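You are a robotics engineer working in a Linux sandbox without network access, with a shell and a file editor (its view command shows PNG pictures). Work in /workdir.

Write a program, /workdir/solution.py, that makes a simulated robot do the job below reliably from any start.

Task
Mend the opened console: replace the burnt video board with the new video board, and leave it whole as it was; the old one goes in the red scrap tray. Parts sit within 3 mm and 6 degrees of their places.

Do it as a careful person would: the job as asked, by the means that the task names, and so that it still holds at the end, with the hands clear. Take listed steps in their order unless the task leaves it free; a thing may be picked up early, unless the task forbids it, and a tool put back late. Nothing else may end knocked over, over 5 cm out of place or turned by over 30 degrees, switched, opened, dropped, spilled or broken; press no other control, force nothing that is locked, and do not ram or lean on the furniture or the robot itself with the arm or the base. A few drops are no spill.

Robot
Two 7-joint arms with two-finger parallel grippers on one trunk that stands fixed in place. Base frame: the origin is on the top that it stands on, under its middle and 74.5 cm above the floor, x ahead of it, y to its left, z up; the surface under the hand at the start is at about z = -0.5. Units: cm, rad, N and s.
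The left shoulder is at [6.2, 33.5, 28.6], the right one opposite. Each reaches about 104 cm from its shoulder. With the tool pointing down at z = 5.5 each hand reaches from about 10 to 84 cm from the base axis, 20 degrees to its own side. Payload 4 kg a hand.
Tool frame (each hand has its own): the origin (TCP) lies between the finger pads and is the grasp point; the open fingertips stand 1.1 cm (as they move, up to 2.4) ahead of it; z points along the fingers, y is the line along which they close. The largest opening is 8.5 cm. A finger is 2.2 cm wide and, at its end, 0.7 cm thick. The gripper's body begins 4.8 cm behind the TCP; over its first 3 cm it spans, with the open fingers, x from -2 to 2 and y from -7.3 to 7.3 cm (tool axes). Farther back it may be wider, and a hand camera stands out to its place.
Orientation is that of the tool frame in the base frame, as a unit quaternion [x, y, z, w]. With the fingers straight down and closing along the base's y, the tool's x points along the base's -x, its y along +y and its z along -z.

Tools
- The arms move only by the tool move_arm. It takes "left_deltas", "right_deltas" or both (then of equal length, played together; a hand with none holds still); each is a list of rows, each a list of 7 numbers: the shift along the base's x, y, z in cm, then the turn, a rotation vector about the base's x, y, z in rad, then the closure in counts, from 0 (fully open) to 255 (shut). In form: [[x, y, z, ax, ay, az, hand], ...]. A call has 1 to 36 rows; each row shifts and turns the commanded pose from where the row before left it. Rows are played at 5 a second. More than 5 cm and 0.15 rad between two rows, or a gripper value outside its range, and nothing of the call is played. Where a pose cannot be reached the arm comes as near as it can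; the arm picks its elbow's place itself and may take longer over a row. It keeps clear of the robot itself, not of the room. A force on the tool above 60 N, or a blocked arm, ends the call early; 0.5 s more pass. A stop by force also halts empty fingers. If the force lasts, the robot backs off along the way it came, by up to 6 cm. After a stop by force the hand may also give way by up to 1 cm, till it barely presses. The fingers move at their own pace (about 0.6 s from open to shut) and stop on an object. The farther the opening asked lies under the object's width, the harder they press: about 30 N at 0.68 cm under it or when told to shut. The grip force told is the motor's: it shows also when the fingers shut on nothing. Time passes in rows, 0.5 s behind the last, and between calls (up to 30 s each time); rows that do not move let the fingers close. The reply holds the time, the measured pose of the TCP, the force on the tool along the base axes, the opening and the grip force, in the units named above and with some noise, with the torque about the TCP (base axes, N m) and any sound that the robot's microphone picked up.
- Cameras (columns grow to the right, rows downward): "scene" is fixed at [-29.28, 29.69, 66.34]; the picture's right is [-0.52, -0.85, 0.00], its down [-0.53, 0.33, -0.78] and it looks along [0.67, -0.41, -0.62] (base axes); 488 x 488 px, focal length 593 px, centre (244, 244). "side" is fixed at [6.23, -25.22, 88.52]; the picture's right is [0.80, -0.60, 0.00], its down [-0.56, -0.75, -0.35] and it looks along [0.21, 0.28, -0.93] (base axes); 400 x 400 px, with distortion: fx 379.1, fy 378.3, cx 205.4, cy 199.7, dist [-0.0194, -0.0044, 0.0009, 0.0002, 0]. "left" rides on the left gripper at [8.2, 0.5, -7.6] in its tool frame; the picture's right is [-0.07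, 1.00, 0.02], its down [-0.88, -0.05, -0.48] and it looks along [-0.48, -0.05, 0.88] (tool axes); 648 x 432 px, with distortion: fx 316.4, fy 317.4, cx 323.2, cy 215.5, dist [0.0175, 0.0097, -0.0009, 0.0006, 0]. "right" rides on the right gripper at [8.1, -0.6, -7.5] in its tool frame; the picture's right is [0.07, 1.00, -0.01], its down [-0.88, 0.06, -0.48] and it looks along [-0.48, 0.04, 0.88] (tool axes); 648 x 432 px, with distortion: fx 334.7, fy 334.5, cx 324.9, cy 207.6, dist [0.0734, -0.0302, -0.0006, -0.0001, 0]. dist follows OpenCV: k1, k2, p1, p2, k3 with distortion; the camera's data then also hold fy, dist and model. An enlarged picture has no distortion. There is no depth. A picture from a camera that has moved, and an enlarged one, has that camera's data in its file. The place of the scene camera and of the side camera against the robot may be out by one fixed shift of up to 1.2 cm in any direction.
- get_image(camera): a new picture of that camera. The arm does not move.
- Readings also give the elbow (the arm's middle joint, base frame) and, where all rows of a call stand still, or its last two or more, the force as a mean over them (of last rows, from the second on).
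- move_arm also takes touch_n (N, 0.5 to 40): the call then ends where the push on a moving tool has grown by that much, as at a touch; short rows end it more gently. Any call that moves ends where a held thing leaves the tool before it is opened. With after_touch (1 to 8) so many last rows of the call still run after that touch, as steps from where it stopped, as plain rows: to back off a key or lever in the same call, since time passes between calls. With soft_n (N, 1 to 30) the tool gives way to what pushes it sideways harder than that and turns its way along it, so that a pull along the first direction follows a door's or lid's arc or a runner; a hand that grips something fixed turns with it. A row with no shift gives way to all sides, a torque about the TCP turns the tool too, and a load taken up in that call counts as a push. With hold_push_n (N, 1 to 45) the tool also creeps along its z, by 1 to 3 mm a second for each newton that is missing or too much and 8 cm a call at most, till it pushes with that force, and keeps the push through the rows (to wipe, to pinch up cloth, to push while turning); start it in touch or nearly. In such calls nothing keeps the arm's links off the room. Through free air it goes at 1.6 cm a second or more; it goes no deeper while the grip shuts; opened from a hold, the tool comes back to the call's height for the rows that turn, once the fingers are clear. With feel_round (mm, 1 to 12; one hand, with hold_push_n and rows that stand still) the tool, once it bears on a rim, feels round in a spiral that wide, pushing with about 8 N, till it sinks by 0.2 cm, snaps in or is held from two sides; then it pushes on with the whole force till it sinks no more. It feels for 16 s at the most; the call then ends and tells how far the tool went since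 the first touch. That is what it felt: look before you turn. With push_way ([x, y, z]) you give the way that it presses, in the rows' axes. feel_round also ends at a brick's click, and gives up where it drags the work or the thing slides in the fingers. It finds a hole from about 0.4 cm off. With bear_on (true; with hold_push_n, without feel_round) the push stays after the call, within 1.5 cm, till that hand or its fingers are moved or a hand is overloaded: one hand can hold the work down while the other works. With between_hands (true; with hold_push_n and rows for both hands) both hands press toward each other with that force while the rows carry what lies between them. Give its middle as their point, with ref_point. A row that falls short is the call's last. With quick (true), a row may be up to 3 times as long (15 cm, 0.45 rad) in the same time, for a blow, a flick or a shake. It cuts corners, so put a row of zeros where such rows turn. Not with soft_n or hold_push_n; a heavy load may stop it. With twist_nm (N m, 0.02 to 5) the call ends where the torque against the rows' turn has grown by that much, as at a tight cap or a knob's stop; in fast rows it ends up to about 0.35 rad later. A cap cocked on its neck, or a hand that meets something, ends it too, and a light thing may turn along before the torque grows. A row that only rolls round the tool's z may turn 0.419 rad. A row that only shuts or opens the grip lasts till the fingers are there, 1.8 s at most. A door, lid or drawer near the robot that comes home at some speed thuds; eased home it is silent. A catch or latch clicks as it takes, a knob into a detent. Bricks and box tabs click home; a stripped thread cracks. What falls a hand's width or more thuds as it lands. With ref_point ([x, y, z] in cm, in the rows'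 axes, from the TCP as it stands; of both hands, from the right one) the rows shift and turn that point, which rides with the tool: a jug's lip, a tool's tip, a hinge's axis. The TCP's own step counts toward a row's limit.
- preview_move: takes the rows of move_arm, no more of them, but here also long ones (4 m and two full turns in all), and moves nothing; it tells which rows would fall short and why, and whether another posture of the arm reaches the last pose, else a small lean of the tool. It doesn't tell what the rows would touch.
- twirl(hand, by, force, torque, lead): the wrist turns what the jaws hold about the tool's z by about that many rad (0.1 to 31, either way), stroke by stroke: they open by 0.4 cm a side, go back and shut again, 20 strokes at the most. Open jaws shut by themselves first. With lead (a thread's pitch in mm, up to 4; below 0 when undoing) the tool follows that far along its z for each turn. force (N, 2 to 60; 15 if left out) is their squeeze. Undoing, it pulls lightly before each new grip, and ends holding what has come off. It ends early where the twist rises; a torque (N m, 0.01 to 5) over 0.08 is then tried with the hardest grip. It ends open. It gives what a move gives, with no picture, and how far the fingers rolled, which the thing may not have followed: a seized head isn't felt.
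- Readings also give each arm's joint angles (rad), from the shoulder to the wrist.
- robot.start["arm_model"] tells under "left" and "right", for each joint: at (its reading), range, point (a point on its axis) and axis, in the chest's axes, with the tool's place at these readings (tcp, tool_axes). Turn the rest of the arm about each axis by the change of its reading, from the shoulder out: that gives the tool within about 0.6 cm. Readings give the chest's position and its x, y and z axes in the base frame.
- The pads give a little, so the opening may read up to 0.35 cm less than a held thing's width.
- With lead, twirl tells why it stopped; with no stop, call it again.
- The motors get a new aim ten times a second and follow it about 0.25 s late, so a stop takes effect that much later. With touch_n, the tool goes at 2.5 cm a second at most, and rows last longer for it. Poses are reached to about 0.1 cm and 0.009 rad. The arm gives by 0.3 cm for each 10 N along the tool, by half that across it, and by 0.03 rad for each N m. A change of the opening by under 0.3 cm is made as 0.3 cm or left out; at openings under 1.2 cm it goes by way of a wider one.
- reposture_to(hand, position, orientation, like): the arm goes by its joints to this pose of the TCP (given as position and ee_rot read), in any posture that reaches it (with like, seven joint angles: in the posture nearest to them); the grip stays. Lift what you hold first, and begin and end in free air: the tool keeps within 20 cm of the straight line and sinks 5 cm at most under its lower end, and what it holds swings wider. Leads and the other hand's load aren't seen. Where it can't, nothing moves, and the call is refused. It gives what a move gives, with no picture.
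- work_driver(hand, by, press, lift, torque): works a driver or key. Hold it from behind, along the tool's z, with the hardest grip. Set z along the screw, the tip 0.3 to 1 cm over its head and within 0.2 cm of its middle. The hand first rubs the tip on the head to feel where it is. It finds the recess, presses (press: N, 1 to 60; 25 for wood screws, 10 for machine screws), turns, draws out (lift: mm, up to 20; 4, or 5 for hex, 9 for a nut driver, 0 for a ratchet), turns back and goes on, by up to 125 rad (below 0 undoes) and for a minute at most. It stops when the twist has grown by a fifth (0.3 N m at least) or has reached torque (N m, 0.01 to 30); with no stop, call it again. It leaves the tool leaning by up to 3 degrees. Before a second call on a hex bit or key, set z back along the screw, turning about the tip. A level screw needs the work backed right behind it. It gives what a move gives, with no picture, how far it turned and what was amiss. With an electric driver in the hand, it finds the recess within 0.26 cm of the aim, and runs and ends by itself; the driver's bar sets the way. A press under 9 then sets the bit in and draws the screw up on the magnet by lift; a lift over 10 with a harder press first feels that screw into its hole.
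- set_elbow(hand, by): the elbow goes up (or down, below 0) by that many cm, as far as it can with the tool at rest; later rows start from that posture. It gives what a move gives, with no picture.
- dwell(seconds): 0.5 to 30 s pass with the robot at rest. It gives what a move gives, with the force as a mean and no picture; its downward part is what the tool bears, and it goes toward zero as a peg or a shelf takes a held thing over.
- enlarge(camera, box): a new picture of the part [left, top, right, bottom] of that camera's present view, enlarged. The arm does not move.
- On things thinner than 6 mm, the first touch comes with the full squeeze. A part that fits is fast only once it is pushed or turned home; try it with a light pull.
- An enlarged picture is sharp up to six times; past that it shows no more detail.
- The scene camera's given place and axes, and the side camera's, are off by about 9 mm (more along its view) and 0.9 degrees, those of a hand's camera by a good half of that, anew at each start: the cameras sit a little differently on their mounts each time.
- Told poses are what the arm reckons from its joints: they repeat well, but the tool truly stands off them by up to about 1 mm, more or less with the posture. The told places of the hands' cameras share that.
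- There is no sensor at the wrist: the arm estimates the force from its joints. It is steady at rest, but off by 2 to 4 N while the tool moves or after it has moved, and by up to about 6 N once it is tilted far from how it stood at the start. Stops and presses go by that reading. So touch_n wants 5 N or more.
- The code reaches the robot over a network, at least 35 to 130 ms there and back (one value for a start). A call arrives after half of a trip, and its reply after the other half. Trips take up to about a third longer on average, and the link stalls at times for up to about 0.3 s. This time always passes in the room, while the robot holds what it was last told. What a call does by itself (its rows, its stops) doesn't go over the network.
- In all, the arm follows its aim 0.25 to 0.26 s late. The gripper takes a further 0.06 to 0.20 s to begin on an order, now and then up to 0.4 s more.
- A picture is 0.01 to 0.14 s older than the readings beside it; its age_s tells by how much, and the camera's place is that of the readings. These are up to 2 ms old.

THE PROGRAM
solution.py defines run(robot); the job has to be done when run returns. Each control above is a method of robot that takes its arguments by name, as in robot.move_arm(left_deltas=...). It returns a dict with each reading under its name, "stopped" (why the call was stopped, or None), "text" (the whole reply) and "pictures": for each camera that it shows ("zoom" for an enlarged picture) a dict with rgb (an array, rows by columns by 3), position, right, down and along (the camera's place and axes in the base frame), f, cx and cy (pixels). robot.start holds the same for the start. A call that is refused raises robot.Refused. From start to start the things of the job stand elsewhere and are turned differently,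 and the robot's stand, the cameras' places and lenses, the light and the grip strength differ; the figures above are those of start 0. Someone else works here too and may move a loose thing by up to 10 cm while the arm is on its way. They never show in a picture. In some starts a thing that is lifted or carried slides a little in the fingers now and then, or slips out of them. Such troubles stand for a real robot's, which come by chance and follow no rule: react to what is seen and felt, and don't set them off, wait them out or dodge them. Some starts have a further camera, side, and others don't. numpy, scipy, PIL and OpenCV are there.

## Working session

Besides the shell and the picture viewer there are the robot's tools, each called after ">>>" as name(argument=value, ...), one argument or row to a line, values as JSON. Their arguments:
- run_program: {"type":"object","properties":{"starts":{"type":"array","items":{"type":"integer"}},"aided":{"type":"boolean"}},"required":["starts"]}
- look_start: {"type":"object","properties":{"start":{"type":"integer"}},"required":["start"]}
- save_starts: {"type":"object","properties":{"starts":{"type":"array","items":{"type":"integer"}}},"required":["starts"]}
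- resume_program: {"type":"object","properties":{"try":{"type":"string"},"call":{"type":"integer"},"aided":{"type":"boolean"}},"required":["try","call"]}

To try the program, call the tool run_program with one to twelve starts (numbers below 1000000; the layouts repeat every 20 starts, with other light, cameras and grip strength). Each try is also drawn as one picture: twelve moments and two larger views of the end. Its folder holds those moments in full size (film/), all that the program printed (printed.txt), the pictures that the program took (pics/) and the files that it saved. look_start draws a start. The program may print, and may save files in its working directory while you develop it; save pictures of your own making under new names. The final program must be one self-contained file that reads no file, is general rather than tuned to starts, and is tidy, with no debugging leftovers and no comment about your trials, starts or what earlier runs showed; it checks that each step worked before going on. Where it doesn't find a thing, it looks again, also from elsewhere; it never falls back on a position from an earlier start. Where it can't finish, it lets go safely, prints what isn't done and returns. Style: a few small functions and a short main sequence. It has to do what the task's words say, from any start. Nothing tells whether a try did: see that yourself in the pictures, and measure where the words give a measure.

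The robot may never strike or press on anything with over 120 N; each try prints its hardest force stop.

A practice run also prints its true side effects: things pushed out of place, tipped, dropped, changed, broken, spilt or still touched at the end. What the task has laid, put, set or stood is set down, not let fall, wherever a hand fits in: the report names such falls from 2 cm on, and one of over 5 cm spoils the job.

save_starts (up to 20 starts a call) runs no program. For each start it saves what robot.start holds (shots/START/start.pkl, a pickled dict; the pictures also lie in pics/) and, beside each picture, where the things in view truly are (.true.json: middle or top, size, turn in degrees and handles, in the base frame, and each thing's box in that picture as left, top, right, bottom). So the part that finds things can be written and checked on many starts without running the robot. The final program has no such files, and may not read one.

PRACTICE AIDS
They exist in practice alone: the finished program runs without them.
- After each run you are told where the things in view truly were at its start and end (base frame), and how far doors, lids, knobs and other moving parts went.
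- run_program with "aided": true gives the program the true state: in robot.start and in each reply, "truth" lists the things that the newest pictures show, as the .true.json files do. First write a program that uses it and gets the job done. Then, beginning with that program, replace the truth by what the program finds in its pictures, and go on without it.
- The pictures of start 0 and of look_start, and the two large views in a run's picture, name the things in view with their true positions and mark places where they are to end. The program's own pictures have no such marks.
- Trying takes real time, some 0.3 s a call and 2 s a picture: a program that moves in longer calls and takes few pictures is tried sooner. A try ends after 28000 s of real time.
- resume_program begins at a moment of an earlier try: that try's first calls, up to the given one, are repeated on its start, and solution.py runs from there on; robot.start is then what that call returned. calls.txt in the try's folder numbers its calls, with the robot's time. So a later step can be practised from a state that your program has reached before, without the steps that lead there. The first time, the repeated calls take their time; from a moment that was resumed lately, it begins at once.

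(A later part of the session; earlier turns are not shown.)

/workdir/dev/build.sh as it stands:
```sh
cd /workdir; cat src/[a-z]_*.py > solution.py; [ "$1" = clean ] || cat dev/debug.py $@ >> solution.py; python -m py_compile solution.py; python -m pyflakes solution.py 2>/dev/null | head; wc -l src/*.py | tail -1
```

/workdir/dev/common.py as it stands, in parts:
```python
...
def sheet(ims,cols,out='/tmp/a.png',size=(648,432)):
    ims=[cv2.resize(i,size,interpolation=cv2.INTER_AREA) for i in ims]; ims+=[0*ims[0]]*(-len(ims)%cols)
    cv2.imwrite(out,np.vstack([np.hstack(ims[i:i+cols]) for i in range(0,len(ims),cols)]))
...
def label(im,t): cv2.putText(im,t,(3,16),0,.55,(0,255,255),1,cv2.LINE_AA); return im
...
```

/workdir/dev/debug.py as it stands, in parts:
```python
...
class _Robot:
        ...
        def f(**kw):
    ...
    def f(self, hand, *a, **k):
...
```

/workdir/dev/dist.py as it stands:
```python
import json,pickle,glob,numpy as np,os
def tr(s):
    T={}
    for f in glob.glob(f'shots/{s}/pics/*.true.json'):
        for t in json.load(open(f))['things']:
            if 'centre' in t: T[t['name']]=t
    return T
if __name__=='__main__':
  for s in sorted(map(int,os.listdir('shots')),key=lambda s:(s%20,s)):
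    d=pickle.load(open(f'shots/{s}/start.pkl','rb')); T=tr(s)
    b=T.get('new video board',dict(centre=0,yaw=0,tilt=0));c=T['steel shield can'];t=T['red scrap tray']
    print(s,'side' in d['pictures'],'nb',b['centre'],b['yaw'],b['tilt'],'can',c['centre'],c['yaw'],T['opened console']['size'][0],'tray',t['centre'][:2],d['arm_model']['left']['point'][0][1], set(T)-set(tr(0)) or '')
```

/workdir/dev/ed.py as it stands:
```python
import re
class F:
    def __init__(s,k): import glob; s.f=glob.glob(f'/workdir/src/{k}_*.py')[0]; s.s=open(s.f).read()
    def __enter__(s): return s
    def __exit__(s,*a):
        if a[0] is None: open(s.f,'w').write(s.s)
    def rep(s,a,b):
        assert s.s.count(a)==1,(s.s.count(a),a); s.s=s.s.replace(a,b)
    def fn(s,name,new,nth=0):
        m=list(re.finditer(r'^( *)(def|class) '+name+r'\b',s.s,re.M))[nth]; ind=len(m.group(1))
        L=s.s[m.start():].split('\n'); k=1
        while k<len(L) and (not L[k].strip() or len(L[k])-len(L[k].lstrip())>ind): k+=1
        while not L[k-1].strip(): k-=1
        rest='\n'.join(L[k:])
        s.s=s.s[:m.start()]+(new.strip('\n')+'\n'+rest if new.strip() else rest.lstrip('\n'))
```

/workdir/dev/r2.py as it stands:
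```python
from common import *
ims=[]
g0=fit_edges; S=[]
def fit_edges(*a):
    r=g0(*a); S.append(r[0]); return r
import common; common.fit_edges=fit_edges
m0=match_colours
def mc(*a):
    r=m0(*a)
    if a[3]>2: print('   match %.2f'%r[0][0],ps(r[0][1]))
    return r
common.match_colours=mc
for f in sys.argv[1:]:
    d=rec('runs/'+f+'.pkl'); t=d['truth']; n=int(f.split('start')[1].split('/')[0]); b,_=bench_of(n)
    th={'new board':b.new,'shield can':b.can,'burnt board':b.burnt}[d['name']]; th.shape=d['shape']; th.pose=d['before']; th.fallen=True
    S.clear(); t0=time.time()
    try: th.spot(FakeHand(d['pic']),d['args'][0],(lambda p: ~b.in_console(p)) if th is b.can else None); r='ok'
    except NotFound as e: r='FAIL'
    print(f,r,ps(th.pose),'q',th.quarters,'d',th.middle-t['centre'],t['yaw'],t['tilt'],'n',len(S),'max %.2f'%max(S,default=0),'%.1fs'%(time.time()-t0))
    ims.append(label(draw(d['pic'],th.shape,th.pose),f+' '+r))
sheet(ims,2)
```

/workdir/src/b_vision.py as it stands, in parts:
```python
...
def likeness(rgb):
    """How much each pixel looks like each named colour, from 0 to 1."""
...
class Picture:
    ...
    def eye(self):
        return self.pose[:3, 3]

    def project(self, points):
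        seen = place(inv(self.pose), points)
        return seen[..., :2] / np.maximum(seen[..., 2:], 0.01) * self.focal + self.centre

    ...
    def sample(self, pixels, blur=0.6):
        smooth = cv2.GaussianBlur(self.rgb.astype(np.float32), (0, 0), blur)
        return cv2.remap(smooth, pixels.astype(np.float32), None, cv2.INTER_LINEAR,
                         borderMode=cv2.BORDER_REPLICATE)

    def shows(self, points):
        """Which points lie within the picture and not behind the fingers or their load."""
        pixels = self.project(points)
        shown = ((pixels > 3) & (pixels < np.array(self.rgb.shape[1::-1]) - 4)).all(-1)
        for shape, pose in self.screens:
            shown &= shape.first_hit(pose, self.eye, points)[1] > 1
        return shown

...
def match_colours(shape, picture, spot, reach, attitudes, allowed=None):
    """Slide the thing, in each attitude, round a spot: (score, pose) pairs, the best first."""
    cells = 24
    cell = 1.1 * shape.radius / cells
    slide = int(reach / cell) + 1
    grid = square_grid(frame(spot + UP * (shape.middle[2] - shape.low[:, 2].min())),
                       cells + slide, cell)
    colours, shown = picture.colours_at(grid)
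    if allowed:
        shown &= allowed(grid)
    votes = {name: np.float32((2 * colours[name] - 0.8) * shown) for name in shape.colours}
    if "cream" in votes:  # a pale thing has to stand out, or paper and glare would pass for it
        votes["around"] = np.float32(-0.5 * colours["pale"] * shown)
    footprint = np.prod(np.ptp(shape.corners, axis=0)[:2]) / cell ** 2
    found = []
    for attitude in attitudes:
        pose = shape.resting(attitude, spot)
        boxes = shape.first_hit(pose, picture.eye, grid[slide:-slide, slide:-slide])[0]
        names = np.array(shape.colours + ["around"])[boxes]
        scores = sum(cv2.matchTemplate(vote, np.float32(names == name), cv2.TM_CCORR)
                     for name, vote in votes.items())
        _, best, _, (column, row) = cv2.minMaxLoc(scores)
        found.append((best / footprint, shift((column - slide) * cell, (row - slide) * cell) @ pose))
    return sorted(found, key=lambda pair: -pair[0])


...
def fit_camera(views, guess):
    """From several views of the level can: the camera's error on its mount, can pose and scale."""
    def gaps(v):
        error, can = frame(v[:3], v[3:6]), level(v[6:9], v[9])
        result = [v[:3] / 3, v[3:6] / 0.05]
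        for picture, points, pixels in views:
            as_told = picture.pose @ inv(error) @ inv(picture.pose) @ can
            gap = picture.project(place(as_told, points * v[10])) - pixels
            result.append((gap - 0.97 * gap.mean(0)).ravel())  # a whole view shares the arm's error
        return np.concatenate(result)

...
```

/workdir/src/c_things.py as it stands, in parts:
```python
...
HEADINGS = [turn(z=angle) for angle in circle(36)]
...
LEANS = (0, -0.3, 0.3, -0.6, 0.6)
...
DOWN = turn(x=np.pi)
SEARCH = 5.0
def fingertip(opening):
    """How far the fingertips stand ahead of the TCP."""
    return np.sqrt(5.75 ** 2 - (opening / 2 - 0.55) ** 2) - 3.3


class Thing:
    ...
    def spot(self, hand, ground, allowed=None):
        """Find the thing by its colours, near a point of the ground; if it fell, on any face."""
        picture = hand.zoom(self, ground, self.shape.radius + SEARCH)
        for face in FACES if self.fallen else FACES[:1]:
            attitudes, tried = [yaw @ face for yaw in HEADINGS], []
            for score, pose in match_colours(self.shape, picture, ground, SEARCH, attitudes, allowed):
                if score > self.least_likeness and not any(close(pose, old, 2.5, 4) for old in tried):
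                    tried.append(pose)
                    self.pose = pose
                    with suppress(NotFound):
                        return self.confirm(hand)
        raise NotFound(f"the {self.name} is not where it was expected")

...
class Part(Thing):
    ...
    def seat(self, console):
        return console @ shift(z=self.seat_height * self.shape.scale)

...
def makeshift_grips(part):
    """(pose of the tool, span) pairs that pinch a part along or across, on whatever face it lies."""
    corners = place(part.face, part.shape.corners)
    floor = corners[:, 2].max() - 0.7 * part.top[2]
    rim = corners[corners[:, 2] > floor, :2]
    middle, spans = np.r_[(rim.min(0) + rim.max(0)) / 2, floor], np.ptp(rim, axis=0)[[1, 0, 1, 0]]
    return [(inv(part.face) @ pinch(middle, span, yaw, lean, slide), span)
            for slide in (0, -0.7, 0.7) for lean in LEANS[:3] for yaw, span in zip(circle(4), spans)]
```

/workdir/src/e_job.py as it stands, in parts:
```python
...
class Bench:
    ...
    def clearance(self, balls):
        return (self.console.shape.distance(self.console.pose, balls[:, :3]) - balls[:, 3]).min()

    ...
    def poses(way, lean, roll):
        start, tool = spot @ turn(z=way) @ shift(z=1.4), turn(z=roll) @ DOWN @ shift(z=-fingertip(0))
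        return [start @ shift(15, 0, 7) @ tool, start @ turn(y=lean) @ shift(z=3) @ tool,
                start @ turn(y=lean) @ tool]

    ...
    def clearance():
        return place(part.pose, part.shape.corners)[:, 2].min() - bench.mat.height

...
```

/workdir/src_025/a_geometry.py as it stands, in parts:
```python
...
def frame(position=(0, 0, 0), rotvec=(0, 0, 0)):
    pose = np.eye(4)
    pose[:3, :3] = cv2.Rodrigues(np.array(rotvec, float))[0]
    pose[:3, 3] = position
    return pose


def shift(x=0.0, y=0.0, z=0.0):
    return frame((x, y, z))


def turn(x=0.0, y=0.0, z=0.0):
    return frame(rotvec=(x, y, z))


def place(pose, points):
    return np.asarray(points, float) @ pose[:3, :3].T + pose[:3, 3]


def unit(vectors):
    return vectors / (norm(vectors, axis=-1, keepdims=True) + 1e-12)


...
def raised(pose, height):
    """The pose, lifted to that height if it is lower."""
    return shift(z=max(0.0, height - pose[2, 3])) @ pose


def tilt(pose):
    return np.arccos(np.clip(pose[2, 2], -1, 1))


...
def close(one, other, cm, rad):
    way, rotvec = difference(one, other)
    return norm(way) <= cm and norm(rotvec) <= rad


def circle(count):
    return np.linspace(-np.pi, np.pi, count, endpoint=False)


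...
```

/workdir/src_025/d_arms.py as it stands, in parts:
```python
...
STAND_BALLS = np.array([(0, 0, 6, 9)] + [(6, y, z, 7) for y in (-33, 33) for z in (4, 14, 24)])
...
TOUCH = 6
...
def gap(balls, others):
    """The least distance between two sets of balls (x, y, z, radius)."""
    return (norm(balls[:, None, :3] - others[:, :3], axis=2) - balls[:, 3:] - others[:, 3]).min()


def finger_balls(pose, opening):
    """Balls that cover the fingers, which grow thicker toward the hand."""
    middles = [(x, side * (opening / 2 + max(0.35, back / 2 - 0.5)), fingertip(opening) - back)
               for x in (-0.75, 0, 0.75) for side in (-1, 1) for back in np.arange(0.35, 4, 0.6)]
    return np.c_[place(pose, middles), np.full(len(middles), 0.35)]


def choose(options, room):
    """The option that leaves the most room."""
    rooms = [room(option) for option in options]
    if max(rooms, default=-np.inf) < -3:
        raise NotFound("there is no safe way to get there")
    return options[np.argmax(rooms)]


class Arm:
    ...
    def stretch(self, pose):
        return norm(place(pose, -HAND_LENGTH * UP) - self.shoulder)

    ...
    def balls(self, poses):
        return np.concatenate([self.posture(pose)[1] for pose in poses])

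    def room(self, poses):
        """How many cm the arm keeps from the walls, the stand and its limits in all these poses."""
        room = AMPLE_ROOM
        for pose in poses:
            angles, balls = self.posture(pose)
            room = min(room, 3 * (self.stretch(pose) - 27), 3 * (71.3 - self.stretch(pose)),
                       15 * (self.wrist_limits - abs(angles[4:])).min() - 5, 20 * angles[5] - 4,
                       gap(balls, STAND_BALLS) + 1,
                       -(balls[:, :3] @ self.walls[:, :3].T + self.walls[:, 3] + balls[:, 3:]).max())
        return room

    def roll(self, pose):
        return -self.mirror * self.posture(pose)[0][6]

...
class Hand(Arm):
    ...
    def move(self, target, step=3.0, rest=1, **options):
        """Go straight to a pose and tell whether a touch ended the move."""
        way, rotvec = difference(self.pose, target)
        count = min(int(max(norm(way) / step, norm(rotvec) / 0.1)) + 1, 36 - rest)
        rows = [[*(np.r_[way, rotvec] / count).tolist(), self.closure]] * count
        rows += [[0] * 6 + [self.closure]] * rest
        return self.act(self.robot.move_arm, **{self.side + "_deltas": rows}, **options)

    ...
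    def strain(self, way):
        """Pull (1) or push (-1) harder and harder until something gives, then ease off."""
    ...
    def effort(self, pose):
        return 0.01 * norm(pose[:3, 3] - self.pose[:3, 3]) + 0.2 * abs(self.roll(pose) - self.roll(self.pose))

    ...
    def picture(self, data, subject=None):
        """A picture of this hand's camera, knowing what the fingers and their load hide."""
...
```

```bash
cd /workdir && cat runs/0{17,18,19,2?}_start*/log.txt | grep -o "heard:.*" | sort | uniq -c; for d in runs/0{17,18,19,2?}_start*; do echo $d $(grep "heard" $d/log.txt | sed 's/  */ /g' | sed -E 's/^ ?([0-9]+) [0-9.]+ (\w+) . \[? ?[-0-9.]+ +[-0-9.]+ +([-0-9.]+).*heard: (.*)/\4(\3)/' | cut -c1-30); done | cut -c6-150
```

```text
    101 heard: pop
     77 heard: snap
017_start11 pop(0.3) pop(0.3) snap(-0.3) snap(-0.3)
018_start10 pop(0.3) pop(0.3) snap(-0.3) snap(-0.3)
018_start12 pop(0.3) pop(0.3) snap(-0.3) snap(-0.3)
018_start13 pop(0.3) pop(0.3) snap(-0.3) snap(-0.3)
018_start14 pop(0.3) pop(0.3) snap(-0.3) snap(-0.3)
018_start15 pop(0.3) pop(0.3) snap(-0.3) snap(-0.3)
018_start18 pop(0.3) pop(0.3) snap(-0.3) snap(-0.3)
018_start19 pop(0.3) pop(0.3) snap(-0.3) snap(-0.3)
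018_start2 pop(0.3) pop(0.3) snap(-0.3) snap(-0.3)
018_start3 pop(0.3) pop(0.3) snap(-0.3) snap(-0.3)
018_start7 pop(0.3) pop(0.3) snap(-0.3) snap(-0.3)
018_start8 pop(0.3) pop(0.3) snap(-0.3) snap(-0.3)
018_start9 pop(0.3) pop(0.3) snap(-0.3) snap(-0.3)
019_start16 pop(0.3) pop(0.3) snap(-0.3) snap(-0.3)
020_start17 pop(0.3) pop(0.3) snap(-0.3) snap(-0.3)
020_start20 pop(0.3) pop(0.3) snap(-0.3) snap(-0.3)
020_start21 pop(0.3) pop(0.3) snap(-0.3) snap(-0.3)
020_start22 pop(0.3) pop(0.3) snap(-0.3) snap(-0.3)
020_start23 pop(0.3) pop(0.3) snap(-0.3) snap(-0.3)
020_start24 pop(0.3) pop(0.3) snap(-0.3) snap(-0.3)
020_start25 pop(0.3) pop(0.3) snap(-0.3) snap(-0.3)
020_start26
020_start27 pop(0.3) pop(0.3) snap(-0.3) snap(-0.3)
020_start31 pop(0.3) pop(0.3) snap(-0.3) snap(-0.3)
020_start38 pop(0.3) pop(0.3) snap(-0.3) snap(-0.3)
020_start51 pop(0.3) pop(0.3) snap(-0.3) snap(-0.3)
021_start26 pop(0.3) pop(0.3) snap(-0.3)
022_start28 pop(0.3) pop(0.3)
022_start29 pop(0.3) pop(0.3)
022_start30 pop(0.3) pop(0.3)
022_start32 pop(0.3) pop(0.3) snap(-0.3)
022_start33 pop(0.3) pop(0.3)
022_start34 pop(0.3) pop(0.3) snap(-0.3)
022_start35 pop(0.3) pop(0.3)
022_start36 pop(0.3) pop(0.3) snap(-0.3)
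023_start35 pop(0.3) pop(0.3)
024_start35 pop(0.3) pop(0.3) snap(-0.3) snap(-0.3)
025_start28 pop(0.3) pop(0.3) snap(-0.3) snap(-0.3)
025_start29 pop(0.3) pop(0.3) snap(-0.3) snap(-0.3)
025_start30 pop(0.3) pop(0.3) snap(-0.3) snap(-0.3)
025_start32 pop(0.3) pop(0.3) snap(-0.3) snap(-0.3)
025_start33 pop(0.3) pop(0.3) snap(-0.3)
025_start34 pop(0.3) pop(0.3) snap(-0.3) snap(-0.3)
025_start36 pop(0.3) pop(0.3) snap(-0.3) snap(-0.3)
025_start37 pop(0.3) pop(0.3)
025_start39 pop(0.3) pop(0.3) snap(-0.3) snap(-0.3)
025_start40 pop(0.3) pop(0.3) snap(-0.3)
025_start41 pop(0.3) pop(0.3)
025_start58 pop(0.3) pop(0.3)
026_start41 pop(0.3) pop(0.3) snap(-0.3) snap(-0.3)
026_start58 pop(0.) snap(0.3) 100 159.2 repo l dq 0.03 -> [4 pop(0.3) snap(-0.3) snap(-0.3)
```

```bash
cd /workdir && cat > /tmp/e.py <<'E'
import sys; sys.path.insert(0,'/workdir/dev')
from ed import F
with F('a') as f:
    f.rep('from contextlib import','import re\nfrom contextlib import')
with F('d') as f:
    f.rep("        self.clicked = False\n","        self.latched = False\n")
    f.rep('''        self.clicked |= any(sound in str(reply.get("heard")) for sound in ("snap", "click", "pop"))
''','''        for sound in re.findall("snap|click|pop", str(reply.get("heard"))):
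            self.latched = sound != "pop"
''')
    f.rep("while (not self.clicked and abs","while (self.latched == (way > 0) and abs")
with F('e') as f:
    f.rep('''        hand.clicked = False
        try:
            hand.strain(1)
            hand.clicked |= not hand.move(raised(hand.pose, free[2, 3]), step=0.2, touch_n=2 * TOUCH)
        finally:
            if hand.clicked:
''','''        hand.latched = True
        try:
            hand.strain(1)
            hand.latched = hand.move(raised(hand.pose, clear), step=0.2, touch_n=2 * TOUCH)
        finally:
            if not hand.latched:
''')
    f.rep("free = shift(z=1.8) @ hand.pose","clear = hand.pose[2, 3] + 1.8")
    f.s=f.s.replace("hand.clicked","hand.latched")
E
python /tmp/e.py; grep -n "clicked\|latched" src/*.py; awk 'length>100{print FILENAME": "FNR": "length}' src/*.py | wc -l; awk 'length>100{print FNR": "$0}' src/*.py
```

```text
src/d_arms.py:119:        self.latched = False
src/d_arms.py:131:            self.latched = sound != "pop"
src/d_arms.py:181:        while (self.latched == (way > 0) and abs(self.force[2]) < 44 and abs(asked[2]) < 3.5
src/e_job.py:305:        hand.latched = True
src/e_job.py:308:            hand.latched = hand.move(raised(hand.pose, clear), step=0.2, touch_n=2 * TOUCH)
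src/e_job.py:310:            if not hand.latched:
src/e_job.py:457:    hand.latched = False
src/e_job.py:462:    if not hand.latched:
src/e_job.py:466:    if not (hand.latched and close(part.pose, part.seat(bench.console.pose), 0.3, 0.08)):
src/e_job.py:467:        raise Trouble(f"the {part.name} has not clicked into its seat")
24
161:                     side = unit(outward) if min(seen) > 0 else side * np.sign(side @ outward)[:, None]
72:         return likeness(self.sample(self.project(grid), np.clip(cell / 3, 0.5, 3))), self.shows(grid)
90:         count, labels = cv2.connectedComponents(cv2.morphologyEx(mask, cv2.MORPH_OPEN, np.ones((5, 5))))
134:         found.append((best / footprint, shift((column - slide) * cell, (row - slide) * cell) @ pose))
182:         slopes = np.array([gaps(change + 1e-4 * step) - gaps(change) for step in np.eye(6)]).T / 1e-4
243:     fit = least_squares(lambda v: (picture.project(place(guess @ frame(v[:3], v[3:]), points * scale))
34:             for score, pose in match_colours(self.shape, picture, ground, SEARCH, attitudes, allowed):
35:                 if score > self.least_likeness and not any(close(pose, old, 2.5, 4) for old in tried):
155:     """(pose of the tool, span) pairs that pinch a part along or across, on whatever face it lies."""
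161:             for slide in (0, -0.7, 0.7) for lean in LEANS[:3] for yaw, span in zip(circle(4), spans)]
50:         corners = [np.c_[layer, np.full(len(layer), z)] for layer, z in ((foot, -2), (top, 25), (top, 99))]
87:                        -(balls[:, :3] @ self.walls[:, :3].T + self.walls[:, 3] + balls[:, 3:]).max())
199:         height = max(self.mat.height + 11 if height is None else height, self.pose[2, 3], target[2, 3])
217:         return 0.01 * norm(pose[:3, 3] - self.pose[:3, 3]) + 0.2 * abs(self.roll(pose) - self.roll(self.pose))
227:         return choose(views, lambda pose: self.room([pose]) - self.effort(pose) - 4 * tilt(pose @ DOWN))
51:         """Which points are on the mat, after a fall also beside it, and not taken by another part."""
63:         balls = np.concatenate([hand.balls(poses)] + [finger_balls(pose, opening) for pose in poses])
167:     part.pose = part.seat(known if close(known, bench.console.pose, 1.5, 0.12) else bench.console.pose)
196:     """The way of shut fingers to bare main board beside the seat, leaning away from the other hand."""
202:         start, tool = spot @ turn(z=way) @ shift(z=1.4), turn(z=roll) @ DOWN @ shift(z=-fingertip(0))
208:         return min(hand.room(way_in), gap(balls, other) + 1, bench.clearance(balls - (0, 0, 1.4, 0)) + 1)
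210:     return choose([poses(*option) for option in product(np.arange(0.3, 1.9, 0.3), (0.5, 0.6, 0.7), circle(16))],
392:         hand.move(shift(z=-0.5) @ part.seat(bench.console.pose) @ hand.grip, step=0.1, touch_n=TOUCH)
510:     print("Not done: " + "; ".join(name for name, _ in steps) if steps else "The console is mended.")
```

```bash
cd /workdir && cat > /tmp/e.py <<'E'
import sys; sys.path.insert(0,'/workdir/dev')
from ed import F
with F('a') as f:
    f.rep('''                    side = unit(outward) if min(seen) > 0 else side * np.sign(side @ outward)[:, None]
                    points.append(line + radius * side)
''','''                    side *= np.sign(side @ outward)[:, None]
                    points.append(line + radius * (unit(outward) if min(seen) > 0 else side))
''')
with F('b') as f:
    f.rep('''        return likeness(self.sample(self.project(grid), np.clip(cell / 3, 0.5, 3))), self.shows(grid)
''','''        rgb = self.sample(self.project(grid), np.clip(cell / 3, 0.5, 3))
        return likeness(rgb), self.shows(grid)
''')
    f.rep('''        count, labels = cv2.connectedComponents(cv2.morphologyEx(mask, cv2.MORPH_OPEN, np.ones((5, 5))))
''','''        mask = cv2.morphologyEx(mask, cv2.MORPH_OPEN, np.ones((5, 5)))
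        count, labels = cv2.connectedComponents(mask)
''')
    f.rep('''        _, best, _, (column, row) = cv2.minMaxLoc(scores)
        found.append((best / footprint, shift((column - slide) * cell, (row - slide) * cell) @ pose))
''','''        _, best, _, where = cv2.minMaxLoc(scores)
        found.append((best / footprint, shift(*cell * np.subtract(where, slide)) @ pose))
''')
    f.rep('''        slopes = np.array([gaps(change + 1e-4 * step) - gaps(change) for step in np.eye(6)]).T / 1e-4
''','''        slopes = 1e4 * np.array([gaps(change + step) - gaps(change) for step in np.eye(6) / 1e4]).T
''')
    f.rep('''    fit = least_squares(lambda v: (picture.project(place(guess @ frame(v[:3], v[3:]), points * scale))
                                   - pixels).ravel(), np.zeros(6))
''','''
    def gaps(v):
        return (picture.project(place(guess @ frame(v[:3], v[3:]), points * scale)) - pixels).ravel()

    fit = least_squares(gaps, np.zeros(6))
'''.replace('''        return (picture.project(place(guess @ frame(v[:3], v[3:]), points * scale)) - pixels).ravel()
''','''        vents = place(guess @ frame(v[:3], v[3:]), points * scale)
        return (picture.project(vents) - pixels).ravel()
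'''))
with F('c') as f:
    f.rep('''            attitudes, tried = [yaw @ face for yaw in HEADINGS], []
            for score, pose in match_colours(self.shape, picture, ground, SEARCH, attitudes, allowed):
                if score > self.least_likeness and not any(close(pose, old, 2.5, 4) for old in tried):
''','''            turns, tried = [yaw @ face for yaw in HEADINGS], []
            for score, pose in match_colours(self.shape, picture, ground, SEARCH, turns, allowed):
                fresh = all(norm((pose - old)[:3, 3]) > 2.5 for old in tried)
                if fresh and score > self.least_likeness:
''')
    f.rep('''pairs that pinch a part along or across, on whatever face it lies."""''','''pairs that pinch a part along or across, as it lies."""''')
    f.rep('''    middle, spans = np.r_[(rim.min(0) + rim.max(0)) / 2, floor], np.ptp(rim, axis=0)[[1, 0, 1, 0]]
''','''    middle = np.r_[(rim.min(0) + rim.max(0)) / 2, floor]
    ways = zip(circle(4), np.ptp(rim, axis=0)[[1, 0, 1, 0]])
''')
    f.rep('''for slide in (0, -0.7, 0.7) for lean in LEANS[:3] for yaw, span in zip(circle(4), spans)]''','''for slide, lean, (yaw, span) in product((0, -0.7, 0.7), LEANS[:3], ways)]''')
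with F('d') as f:
    f.rep('''        corners = [np.c_[layer, np.full(len(layer), z)] for layer, z in ((foot, -2), (top, 25), (top, 99))]
        self.walls = ConvexHull(np.concatenate(corners)).equations
''','''        layers = (foot, -2), (top, 25), (top, 99)
        self.walls = ConvexHull([(x, y, z) for layer, z in layers for x, y in layer]).equations
''')
    f.rep('''            room = min(room, 3 * (self.stretch(pose) - 27), 3 * (71.3 - self.stretch(pose)),
                       15 * (self.wrist_limits - abs(angles[4:])).min() - 5, 20 * angles[5] - 4,
                       gap(balls, STAND_BALLS) + 1,
                       -(balls[:, :3] @ self.walls[:, :3].T + self.walls[:, 3] + balls[:, 3:]).max())
''','''            beyond_walls = balls[:, :3] @ self.walls[:, :3].T + self.walls[:, 3] + balls[:, 3:]
            room = min(room, 3 * (self.stretch(pose) - 27), 3 * (71.3 - self.stretch(pose)),
                       15 * (self.wrist_limits - abs(angles[4:])).min() - 5, 20 * angles[5] - 4,
                       gap(balls, STAND_BALLS) + 1, -beyond_walls.max())
''')
    f.rep('''        height = max(self.mat.height + 11 if height is None else height, self.pose[2, 3], target[2, 3])
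''','''        height = self.mat.height + 11 if height is None else height
        height = max(height, self.pose[2, 3], target[2, 3])
''')
    f.rep('''        return 0.01 * norm(pose[:3, 3] - self.pose[:3, 3]) + 0.2 * abs(self.roll(pose) - self.roll(self.pose))
''','''        way, roll = norm((pose - self.pose)[:3, 3]), self.roll(pose) - self.roll(self.pose)
        return 0.01 * way + 0.2 * abs(roll)
''')
    f.rep('''        return choose(views, lambda pose: self.room([pose]) - self.effort(pose) - 4 * tilt(pose @ DOWN))
''','''        return choose(views, lambda pose: (
            self.room([pose]) - self.effort(pose) - 4 * tilt(pose @ DOWN)))
''')
with F('e') as f:
    f.rep('''"""Which points are on the mat, after a fall also beside it, and not taken by another part."""''','''"""Which points are on the mat (after a fall, or beside it) and free of other parts."""'''.replace("(after a fall, or beside it)","(or, after a fall, beside it)"))
    f.rep('''        balls = np.concatenate([hand.balls(poses)] + [finger_balls(pose, opening) for pose in poses])
''','''        balls = np.vstack([hand.balls(poses)] + [finger_balls(pose, opening) for pose in poses])
''')
    f.rep('''    part.pose = part.seat(known if close(known, bench.console.pose, 1.5, 0.12) else bench.console.pose)
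''','''    unmoved = close(known, bench.console.pose, 1.5, 0.12)
    part.pose = part.seat(known if unmoved else bench.console.pose)
''')
    f.rep('''"""The way of shut fingers to bare main board beside the seat, leaning away from the other hand."""''','''"""The way of shut fingers to the main board beside the seat, clear of the other hand."""''')
    f.rep('''        start, tool = spot @ turn(z=way) @ shift(z=1.4), turn(z=roll) @ DOWN @ shift(z=-fingertip(0))
''','''        start = spot @ turn(z=way) @ shift(z=1.4)
        tool = turn(z=roll) @ DOWN @ shift(z=-fingertip(0))
''')
    f.rep('''        return min(hand.room(way_in), gap(balls, other) + 1, bench.clearance(balls - (0, 0, 1.4, 0)) + 1)
''','''        return min(hand.room(way_in), gap(balls, other) + 1,
                   bench.clearance(balls - (0, 0, 1.4, 0)) + 1)
''')
    f.rep('''    return choose([poses(*option) for option in product(np.arange(0.3, 1.9, 0.3), (0.5, 0.6, 0.7), circle(16))],
                  room)
''','''    options = product(np.arange(0.3, 1.9, 0.3), (0.5, 0.6, 0.7), circle(16))
    return choose([poses(*option) for option in options], room)
''')
    f.rep('''        hand.move(shift(z=-0.5) @ part.seat(bench.console.pose) @ hand.grip, step=0.1, touch_n=TOUCH)
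''','''        home = part.seat(bench.console.pose) @ hand.grip
        hand.move(shift(z=-0.5) @ home, step=0.1, touch_n=TOUCH)
''')
    f.rep('''    print("Not done: " + "; ".join(name for name, _ in steps) if steps else "The console is mended.")''','''    undone = "; ".join(name for name, _ in steps)
    print(f"Not done: {undone}." if undone else "The console is mended.")''')
E
python /tmp/e.py; awk 'length>100{print FNR": "$0}' src/*.py; sh dev/build.sh dev/drop.py; python dev/r2.py $(cat /tmp/boards) $(cat /tmp/cans) | grep -v match | cut -c1-140
```

```text
 1427 total
022_start33/361_spot_new ok [36.84 -16.86 2.22] yaw 136.5 tilt 41.0 q 0 d [-0.036 -0.009  0.331] 137.0 42 n 27 max 0.77 1.9s
022_start33/371_spot_new ok [36.83 -16.88 2.20] yaw 136.5 tilt 41.2 q 0 d [-0.046 -0.032  0.313] 137.0 42 n 27 max 0.78 1.7s
022_start35/348_spot_new ok [38.47 -12.42 2.11] yaw 4.0 tilt 180.0 q -2 d [-0.035 -0.119  0.308] 4.0 180 n 1 max 0.93 0.1s
022_start35/376_spot_new ok [38.43 -12.34 2.06] yaw -176.0 tilt 180.0 q -2 d [-0.072 -0.036  0.253] 4.0 180 n 1 max 0.99 0.1s
022_start36/306_spot_new ok [38.62 -15.03 2.64] yaw 26.7 tilt 42.8 q 0 d [ 0.019 -0.052  0.11 ] 27.0 43 n 8 max 0.86 0.6s
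022_start36/326_spot_new ok [38.61 -15.03 2.62] yaw 26.7 tilt 42.7 q 0 d [ 0.018 -0.054  0.085] 27.0 43 n 8 max 0.89 0.5s
021_start26/455_spot_shield ok [19.29 -1.45 1.87] yaw -115.8 tilt 170.2 q -2 d [ 0.081 -0.055 -0.528] -116.0 168 n 3 max 0.95 0.2s
021_start26/1234_spot_shield ok [19.29 -1.42 1.94] yaw -115.0 tilt 165.0 q -2 d [ 0.168  0.038 -0.433] -116.0 168 n 16 max 0.93 0.8s
021_start26/994_spot_shield ok [19.29 -1.34 2.15] yaw -115.8 tilt 170.4 q -2 d [ 0.073  0.042 -0.25 ] -116.0 168 n 3 max 0.86 0.3s
022_start32/600_spot_shield ok [18.73 -9.32 2.34] yaw -84.9 tilt 180.0 q -2 d [-0.073  0.177 -0.489] -85.0 180 n 2 max 0.76 0.4s
022_start34/592_spot_shield ok [28.49 -16.85 2.50] yaw -59.2 tilt 180.0 q -2 d [ 0.086 -0.052 -0.39 ] -59.0 180 n 2 max 0.91 0.2s
022_start36/452_spot_shield ok [21.07 -2.57 2.56] yaw -109.5 tilt 180.0 q -2 d [ 0.07   0.033 -0.237] -109.0 180 n 6 max 0.87 0.3s
```

>>> run_program(
  starts=[37],
  aided=true,
)

```text
start 37: the program ran to its end; ended at 845 s after 645 calls; force stops 0; side effects: none; picture: runs/027_start37/film.png
truly, at the start (base frame, cm): new video board middle [37.4, -20.0, 0.9], turned -50.0 degrees; steel shield can middle [32.9, -6.9, 2.8], turned -96.0 degrees; red scrap tray top [40.7, 20.0, 0.6], turned 171.0 degrees; red scrap tray middle [40.7, 20.0, 1.4], turned -9.0 degrees; video board leaflet middle [63.9, -10.1, 12.7], turned -98.0 degrees; opened console middle [38.8, -2.8, 2.5], turned -96.0 degrees; teal job board middle [36.6, -6.9, 0.2], turned -97.0 degrees
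truly, at the end (base frame, cm): new video board middle [32.9, -6.9, 2.8], turned -97.0 degrees; steel shield can middle [32.9, -6.9, 2.8], turned -97.0 degrees; burnt video board middle [40.0, 19.6, 1.3], turned -65.0 degrees; red scrap tray top [40.7, 20.0, 0.6], turned 171.0 degrees; opened console middle [38.9, -2.8, 2.5], turned -96.0 degrees; teal job board middle [36.6, -6.9, 0.2], turned -97.0 degrees; video board leaflet middle [63.9, -10.1, 12.7], turned -98.0 degrees; red scrap tray middle [40.7, 20.0, 1.4], turned -9.0 degrees; white plug middle [24.6, -79.6, 0.0], turned -7.0 degrees; yellow plug middle [21.0, -79.2, 0.0], turned -7.0 degrees
Trouble: the burnt board is not between the fingers.
Trouble: the new board is not between the fingers.
Trouble: the new board is not between the fingers.
Trouble: the shield can is not between the fingers.
Trouble: the shield can is not between the fingers.
The console is mended.
calls 645 real 794 s cpu 41
```

```bash
cd /workdir && cp -r src src_027 && sh dev/build.sh clean && grep -c "" solution.py && grep -n "open(\|pickle\|truth\|print(" solution.py; df -h /workdir | tail -1; du -sh runs
```

```text
 1427 total
1427
829:    def open(self, width=8.5):
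898:        self.open(0)
909:        self.open(self.width + part.leeway)
1003:        hand.open()
1132:    hand.open(0)
1149:    hand.open(span + part.leeway)
1177:    hand.open(span + part.leeway)
1321:    hand.open(0)
1326:    hand.open()
1411:            print(f"Trouble: {trouble}.")
1427:    print(f"Not done: {undone}." if undone else "The console is mended.")
/dev/vda        252G  4.5G   77G   6% /
2.8G	runs
```

>>> run_program(
  starts=[60,61,62,63,64,65,66,67,68,69,70,71],
  aided=false,
)

```text
start 60: the program ran to its end; ended at 427 s after 324 calls; force stops 0; side effects: none; picture: runs/028_start60/film.png
truly, at the start (base frame, cm): new video board middle [34.0, -19.4, 0.9], turned 41.0 degrees; steel shield can middle [24.6, -7.9, 2.8], turned -75.0 degrees; red scrap tray top [23.5, 19.2, 0.7], turned -81.0 degrees; video board leaflet middle [52.1, 6.6, 12.7], turned -77.0 degrees; red scrap tray middle [23.5, 19.2, 1.5], turned 99.0 degrees; opened console middle [28.7, -2.0, 2.5], turned -75.0 degrees; teal job board middle [26.6, -5.2, 0.2], turned -77.0 degrees
truly, at the end (base frame, cm): new video board middle [24.7, -7.9, 2.8], turned -75.0 degrees; steel shield can middle [24.7, -7.9, 2.8], turned -75.0 degrees; burnt video board middle [23.1, 18.8, 1.3], turned -55.0 degrees; red scrap tray top [23.5, 19.2, 0.6], turned -81.0 degrees; teal job board middle [26.6, -5.2, 0.2], turned -77.0 degrees; opened console middle [28.7, -2.0, 2.5], turned -75.0 degrees; red scrap tray middle [23.5, 19.2, 1.5], turned 99.0 degrees; video board leaflet middle [52.1, 6.6, 12.7], turned -77.0 degrees
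Trouble: the shield can is not where it was expected.
The console is mended.

start 61: the program ran to its end; ended at 322 s after 240 calls; force stops 0; side effects: none; picture: runs/028_start61/film.png
truly, at the start (base frame, cm): new video board middle [41.5, -25.7, 0.8], turned 135.0 degrees; steel shield can middle [30.3, -10.5, 3.0], turned -102.0 degrees; red scrap tray top [40.7, 15.1, 0.4], turned -101.0 degrees; red scrap tray middle [40.7, 15.1, 1.2], turned 79.0 degrees; opened console middle [37.4, -6.5, 2.7], turned -102.0 degrees; teal job board middle [35.4, -7.7, 0.1], turned -101.0 degrees; video board leaflet middle [62.3, -14.5, 12.5], turned -101.0 degrees
truly, at the end (base frame, cm): new video board middle [30.3, -10.5, 2.9], turned -102.0 degrees; steel shield can middle [30.3, -10.5, 3.0], turned -103.0 degrees; burnt video board middle [40.0, 14.6, 1.2], turned -73.0 degrees; red scrap tray top [40.7, 15.1, 0.4], turned -101.0 degrees; opened console middle [37.4, -6.5, 2.7], turned -102.0 degrees; teal job board middle [35.4, -7.7, 0.1], turned -101.0 degrees; video board leaflet middle [62.3, -14.5, 12.5], turned -101.0 degrees; red scrap tray middle [40.7, 15.1, 1.2], turned 79.0 degrees
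The console is mended.

start 62: the program ran to its end; ended at 381 s after 282 calls; force stops 0; side effects: none; picture: runs/028_start62/film.png
truly, at the start (base frame, cm): new video board middle [37.4, -20.5, 0.9], turned -119.0 degrees; steel shield can middle [31.4, -6.5, 2.5], turned -88.0 degrees; red scrap tray top [38.2, 20.7, 0.2], turned -97.0 degrees; red scrap tray middle [38.2, 20.7, 1.1], turned 83.0 degrees; opened console middle [37.1, -1.3, 2.2], turned -88.0 degrees; video board leaflet middle [62.2, -4.6, 12.3], turned -92.0 degrees; teal job board middle [34.2, -2.5, -0.2], turned -92.0 degrees
truly, at the end (base frame, cm): new video board middle [31.5, -6.5, 2.5], turned -88.0 degrees; steel shield can middle [31.5, -6.5, 2.5], turned -88.0 degrees; burnt video board middle [37.9, 20.2, 0.9], turned -51.0 degrees; red scrap tray top [38.2, 20.7, 0.2], turned -97.0 degrees; opened console middle [37.1, -1.3, 2.2], turned -88.0 degrees; teal job board middle [34.3, -2.4, -0.2], turned -92.0 degrees; video board leaflet middle [62.2, -4.6, 12.3], turned -92.0 degrees; red scrap tray middle [38.2, 20.7, 1.1], turned 83.0 degrees
The console is mended.

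start 63: the program ran to its end; ended at 313 s after 241 calls; force stops 0; side effects: none; picture: runs/028_start63/film.png
truly, at the start (base frame, cm): new video board middle [38.8, -16.0, 0.8], turned 86.0 degrees; steel shield can middle [31.9, -3.8, 2.9], turned -93.0 degrees; red scrap tray top [42.7, 24.2, 0.5], turned 74.0 degrees; video board leaflet middle [64.2, -7.2, 12.6], turned -99.0 degrees; red scrap tray middle [42.7, 24.2, 1.3], turned -106.0 degrees; opened console middle [38.1, 1.0, 2.6], turned -93.0 degrees; teal job board middle [37.3, -2.8, 0.1], turned -99.0 degrees
truly, at the end (base frame, cm): new video board middle [31.9, -3.8, 2.9], turned -93.0 degrees; steel shield can middle [31.9, -3.8, 2.9], turned -93.0 degrees; burnt video board middle [42.3, 23.9, 1.2], turned -58.0 degrees; red scrap tray top [42.7, 24.2, 0.5], turned 74.0 degrees; opened console middle [38.1, 1.0, 2.6], turned -93.0 degrees; teal job board middle [37.3, -2.8, 0.1], turned -99.0 degrees; video board leaflet middle [64.2, -7.2, 12.6], turned -99.0 degrees; red scrap tray middle [42.7, 24.2, 1.3], turned -106.0 degrees
The console is mended.

start 64: the program ran to its end; ended at 401 s after 334 calls; force stops 0; side effects: none; picture: runs/028_start64/film.png
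truly, at the start (base frame, cm): new video board middle [47.3, -13.0, 1.5], turned -143.0 degrees; steel shield can middle [31.3, 1.2, 3.7], turned -78.0 degrees; red scrap tray top [32.9, 29.3, 1.1], turned -62.0 degrees; red scrap tray middle [32.9, 29.3, 1.9], turned 118.0 degrees; teal job board middle [35.1, 4.5, 0.7], turned -78.0 degrees; opened console middle [36.3, 7.8, 3.3], turned -78.0 degrees; video board leaflet middle [61.7, 10.3, 13.2], turned -78.0 degrees
truly, at the end (base frame, cm): new video board middle [31.4, 1.4, 3.6], turned -78.0 degrees; steel shield can middle [31.4, 1.4, 3.7], turned -78.0 degrees; burnt video board middle [32.4, 28.9, 1.9], turned -38.0 degrees; red scrap tray top [32.9, 29.3, 1.1], turned -62.0 degrees; red scrap tray middle [32.9, 29.3, 1.9], turned 118.0 degrees; teal job board middle [35.1, 4.5, 0.7], turned -78.0 degrees; opened console middle [36.4, 7.9, 3.3], turned -78.0 degrees; video board leaflet middle [61.7, 10.3, 13.2], turned -78.0 degrees
Trouble: the burnt board is not between the fingers.
The console is mended.

start 65: the program ran to its end; ended at 366 s after 278 calls; force stops 0; side effects: none; picture: runs/028_start65/film.png
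truly, at the start (base frame, cm): new video board middle [38.2, -23.8, 2.1], turned -11.0 degrees; steel shield can middle [34.6, -8.5, 3.5], turned -81.0 degrees; red scrap tray top [40.7, 21.0, 1.0], turned -107.0 degrees; red scrap tray middle [40.7, 21.0, 1.7], turned 73.0 degrees; opened console middle [39.8, -2.4, 3.1], turned -81.0 degrees; video board leaflet middle [64.3, -6.1, 13.1], turned -92.0 degrees; teal job board middle [37.0, -5.3, 0.6], turned -92.0 degrees
truly, at the end (base frame, cm): new video board middle [34.7, -8.5, 3.4], turned -81.0 degrees; steel shield can middle [34.7, -8.5, 3.5], turned -81.0 degrees; burnt video board middle [40.2, 20.8, 1.7], turned -49.0 degrees; red scrap tray top [40.7, 21.1, 1.0], turned -107.0 degrees; teal job board middle [37.1, -5.3, 0.6], turned -92.0 degrees; opened console middle [39.9, -2.3, 3.1], turned -81.0 degrees; video board leaflet middle [64.3, -6.1, 13.1], turned -92.0 degrees; red scrap tray middle [40.7, 21.1, 1.7], turned 73.0 degrees
The console is mended.

start 66: the program ran to its end; ended at 359 s after 263 calls; force stops 0; side effects: none; picture: runs/028_start66/film.png
truly, at the start (base frame, cm): new video board middle [42.0, -20.0, 1.1], turned 146.0 degrees; steel shield can middle [30.4, -4.0, 3.3], turned -104.0 degrees; red scrap tray top [41.3, 20.9, 0.8], turned -9.0 degrees; video board leaflet middle [63.5, -8.8, 12.9], turned -104.0 degrees; red scrap tray middle [41.3, 20.9, 1.5], turned 171.0 degrees; opened console middle [37.6, -0.3, 3.0], turned -104.0 degrees; teal job board middle [36.4, -2.8, 0.4], turned -103.0 degrees
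truly, at the end (base frame, cm): new video board middle [30.4, -3.9, 3.2], turned -104.0 degrees; steel shield can middle [30.4, -3.9, 3.3], turned -104.0 degrees; burnt video board middle [40.5, 20.5, 1.5], turned -64.0 degrees; red scrap tray top [41.3, 20.9, 0.8], turned -9.0 degrees; opened console middle [37.6, -0.3, 3.0], turned -104.0 degrees; teal job board middle [36.5, -2.8, 0.4], turned -103.0 degrees; red scrap tray middle [41.3, 20.9, 1.5], turned 171.0 degrees; video board leaflet middle [63.5, -8.8, 12.9], turned -104.0 degrees
The console is mended.

start 67: the program ran to its end; ended at 167 s after 152 calls; force stops 0; side effects: none; picture: runs/028_start67/film.png
truly, at the start (base frame, cm): new video board middle [44.0, -17.8, 1.3], turned -16.0 degrees; steel shield can middle [32.9, -5.8, 3.4], turned -94.0 degrees; red scrap tray top [42.0, 19.4, 0.9], turned -108.0 degrees; video board leaflet middle [64.8, -6.0, 13.0], turned -95.0 degrees; opened console middle [39.3, -1.0, 3.1], turned -94.0 degrees; red scrap tray middle [42.0, 19.4, 1.7], turned 72.0 degrees; teal job board middle [37.2, -3.6, 0.5], turned -94.0 degrees
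truly, at the end (base frame, cm): new video board middle [44.0, -17.8, 1.3], turned -16.0 degrees; steel shield can middle [32.9, -5.8, 3.4], turned -94.0 degrees; red scrap tray top [42.0, 19.4, 0.9], turned -108.0 degrees; teal job board middle [37.2, -3.6, 0.5], turned -94.0 degrees; opened console middle [39.3, -1.0, 3.1], turned -94.0 degrees; red scrap tray middle [42.0, 19.4, 1.7], turned 72.0 degrees; video board leaflet middle [64.8, -6.0, 13.0], turned -95.0 degrees
Trouble: the shield can is not where it was expected.
Trouble: the shield can is not where it was expected.
Trouble: the shield can is not where it was expected.
Trouble: the shield can is not where it was expected.
Trouble: the shield can is not where it was expected.
Trouble: the shield can is not where it was expected.
Trouble: the shield can is not where it was expected.
Trouble: the shield can is not where it was expected.
Not done: find the console; take the shield can off; put the burnt board in the scrap tray; fit the new board; put the shield can back.

start 68: the program ran to its end; ended at 448 s after 329 calls; force stops 0; side effects: none; picture: runs/028_start68/film.png
truly, at the start (base frame, cm): new video board middle [44.0, -24.7, 1.2], turned -39.0 degrees; steel shield can middle [32.4, -9.2, 3.1], turned -101.0 degrees; red scrap tray top [37.8, 17.0, 0.9], turned 73.0 degrees; red scrap tray middle [37.8, 17.0, 1.7], turned -107.0 degrees; opened console middle [38.6, -5.6, 2.8], turned -101.0 degrees; video board leaflet middle [64.6, -5.4, 13.0], turned -87.0 degrees; teal job board middle [37.4, -7.0, 0.5], turned -87.0 degrees
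truly, at the end (base frame, cm): steel shield can middle [32.4, -9.1, 3.1], turned -101.0 degrees; burnt video board middle [37.3, 16.8, 1.6], turned -72.0 degrees; red scrap tray top [37.8, 17.1, 0.9], turned 73.0 degrees; opened console middle [38.6, -5.6, 2.8], turned -101.0 degrees; teal job board middle [37.4, -7.0, 0.5], turned -87.0 degrees; red scrap tray middle [37.8, 17.1, 1.7], turned -107.0 degrees; video board leaflet middle [64.6, -5.4, 13.0], turned -87.0 degrees
Trouble: the new board is not where it was expected.
The console is mended.

start 69: the program ran to its end; ended at 356 s after 264 calls; force stops 0; side effects: none; picture: runs/028_start69/film.png
truly, at the start (base frame, cm): new video board middle [41.1, -23.7, 0.9], turned 121.0 degrees; steel shield can middle [25.9, -9.1, 3.0], turned -74.0 degrees; red scrap tray top [25.5, 19.8, 0.5], turned 39.0 degrees; video board leaflet middle [57.3, -0.2, 12.6], turned -80.0 degrees; red scrap tray middle [25.5, 19.8, 1.4], turned -141.0 degrees; opened console middle [30.2, -2.5, 2.7], turned -74.0 degrees; teal job board middle [30.5, -5.0, 0.1], turned -80.0 degrees
truly, at the end (base frame, cm): steel shield can middle [25.9, -9.1, 3.0], turned -74.0 degrees; burnt video board middle [24.8, 19.6, 1.3], turned -50.0 degrees; red scrap tray top [25.5, 19.8, 0.5], turned 39.0 degrees; opened console middle [30.2, -2.5, 2.7], turned -74.0 degrees; teal job board middle [30.5, -5.0, 0.1], turned -80.0 degrees; red scrap tray middle [25.5, 19.8, 1.4], turned -141.0 degrees; video board leaflet middle [57.3, -0.2, 12.6], turned -80.0 degrees
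The console is mended.

start 70: the program ran to its end; ended at 434 s after 321 calls; force stops 0; side effects: none; picture: runs/028_start70/film.png
truly, at the start (base frame, cm): new video board middle [45.0, -9.5, 1.4], turned -89.0 degrees; steel shield can middle [33.4, -1.4, 3.4], turned -75.0 degrees; red scrap tray top [34.3, 26.9, 1.0], turned -100.0 degrees; red scrap tray middle [34.3, 26.9, 1.8], turned 80.0 degrees; opened console middle [37.6, 4.9, 3.1], turned -75.0 degrees; video board leaflet middle [62.1, 5.9, 13.1], turned -82.0 degrees; teal job board middle [35.1, 2.0, 0.7], turned -82.0 degrees
truly, at the end (base frame, cm): new video board middle [33.4, -1.4, 3.4], turned -75.0 degrees; steel shield can middle [33.4, -1.4, 3.4], turned -75.0 degrees; burnt video board middle [33.9, 26.3, 1.7], turned -42.0 degrees; red scrap tray top [34.3, 27.0, 1.0], turned -100.0 degrees; teal job board middle [35.1, 2.0, 0.7], turned -82.0 degrees; opened console middle [37.7, 5.0, 3.1], turned -75.0 degrees; video board leaflet middle [62.1, 5.9, 13.1], turned -82.0 degrees; red scrap tray middle [34.3, 27.0, 1.8], turned 80.0 degrees
Trouble: the shield can is not where it was expected.
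The console is mended.

start 71: the program ran to its end; ended at 378 s after 271 calls; force stops 0; side effects: none; picture: runs/028_start71/film.png
truly, at the start (base frame, cm): new video board middle [35.3, 1.8, 2.2], turned -54.0 degrees; steel shield can middle [47.5, 8.3, 3.5], turned -164.0 degrees; red scrap tray top [73.6, 10.2, 1.1], turned -165.0 degrees; video board leaflet middle [57.2, -20.3, 13.1], turned -165.0 degrees; opened console middle [54.3, 4.0, 3.2], turned -164.0 degrees; teal job board middle [50.3, 6.1, 0.6], turned -165.0 degrees; red scrap tray middle [73.6, 10.2, 1.9], turned 15.0 degrees
truly, at the end (base frame, cm): new video board middle [47.5, 8.4, 3.5], turned -163.0 degrees; steel shield can middle [47.5, 8.4, 3.5], turned -163.0 degrees; burnt video board middle [73.5, 10.5, 1.8], turned -153.0 degrees; red scrap tray top [73.6, 10.2, 1.0], turned -165.0 degrees; teal job board middle [50.3, 6.1, 0.6], turned -165.0 degrees; opened console middle [54.3, 4.0, 3.2], turned -164.0 degrees; red scrap tray middle [73.6, 10.2, 1.9], turned 15.0 degrees; video board leaflet middle [57.2, -20.3, 13.1], turned -165.0 degrees
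The console is mended.
```

```bash
cd /workdir && ls runs/028_start67/pics/*.png | sed 's/.*\///' | tr '\n' ' ' | cut -c1-700; cat > dev/pp.py <<'E'
from common import *
fs=sys.argv[2:]; c=int(sys.argv[1])
sheet([label(cv2.imread(f),f[5:-4]) for f in fs],c,size=(1296//c,864//c))
E
python dev/pp.py 3 runs/028_start67/pics/000_scene.png $(ls runs/028_start67/pics/*zoom.png | head -8)
```

```text
000_left.png 000_right.png 000_scene.png 000_side.png 001_scene.png 002_side.png 003_left.png 004_right.png 015_zoom.png 016_right.png 021_zoom.png 028_zoom.png 036_zoom.png 037_right.png 042_zoom.png 050_zoom.png 058_zoom.png 059_right.png 064_zoom.png 071_zoom.png 079_zoom.png 080_right.png 085_zoom.png 092_zoom.png 100_zoom.png 101_right.png 106_zoom.png 114_zoom.png 122_zoom.png 123_right.png 127_zoom.png 134_zoom.png 142_zoom.png 143_right.png 148_zoom.png 155_zoom.png 163_zoom.png 164_right.png 168_zoom.png 175_zoom.png 
```

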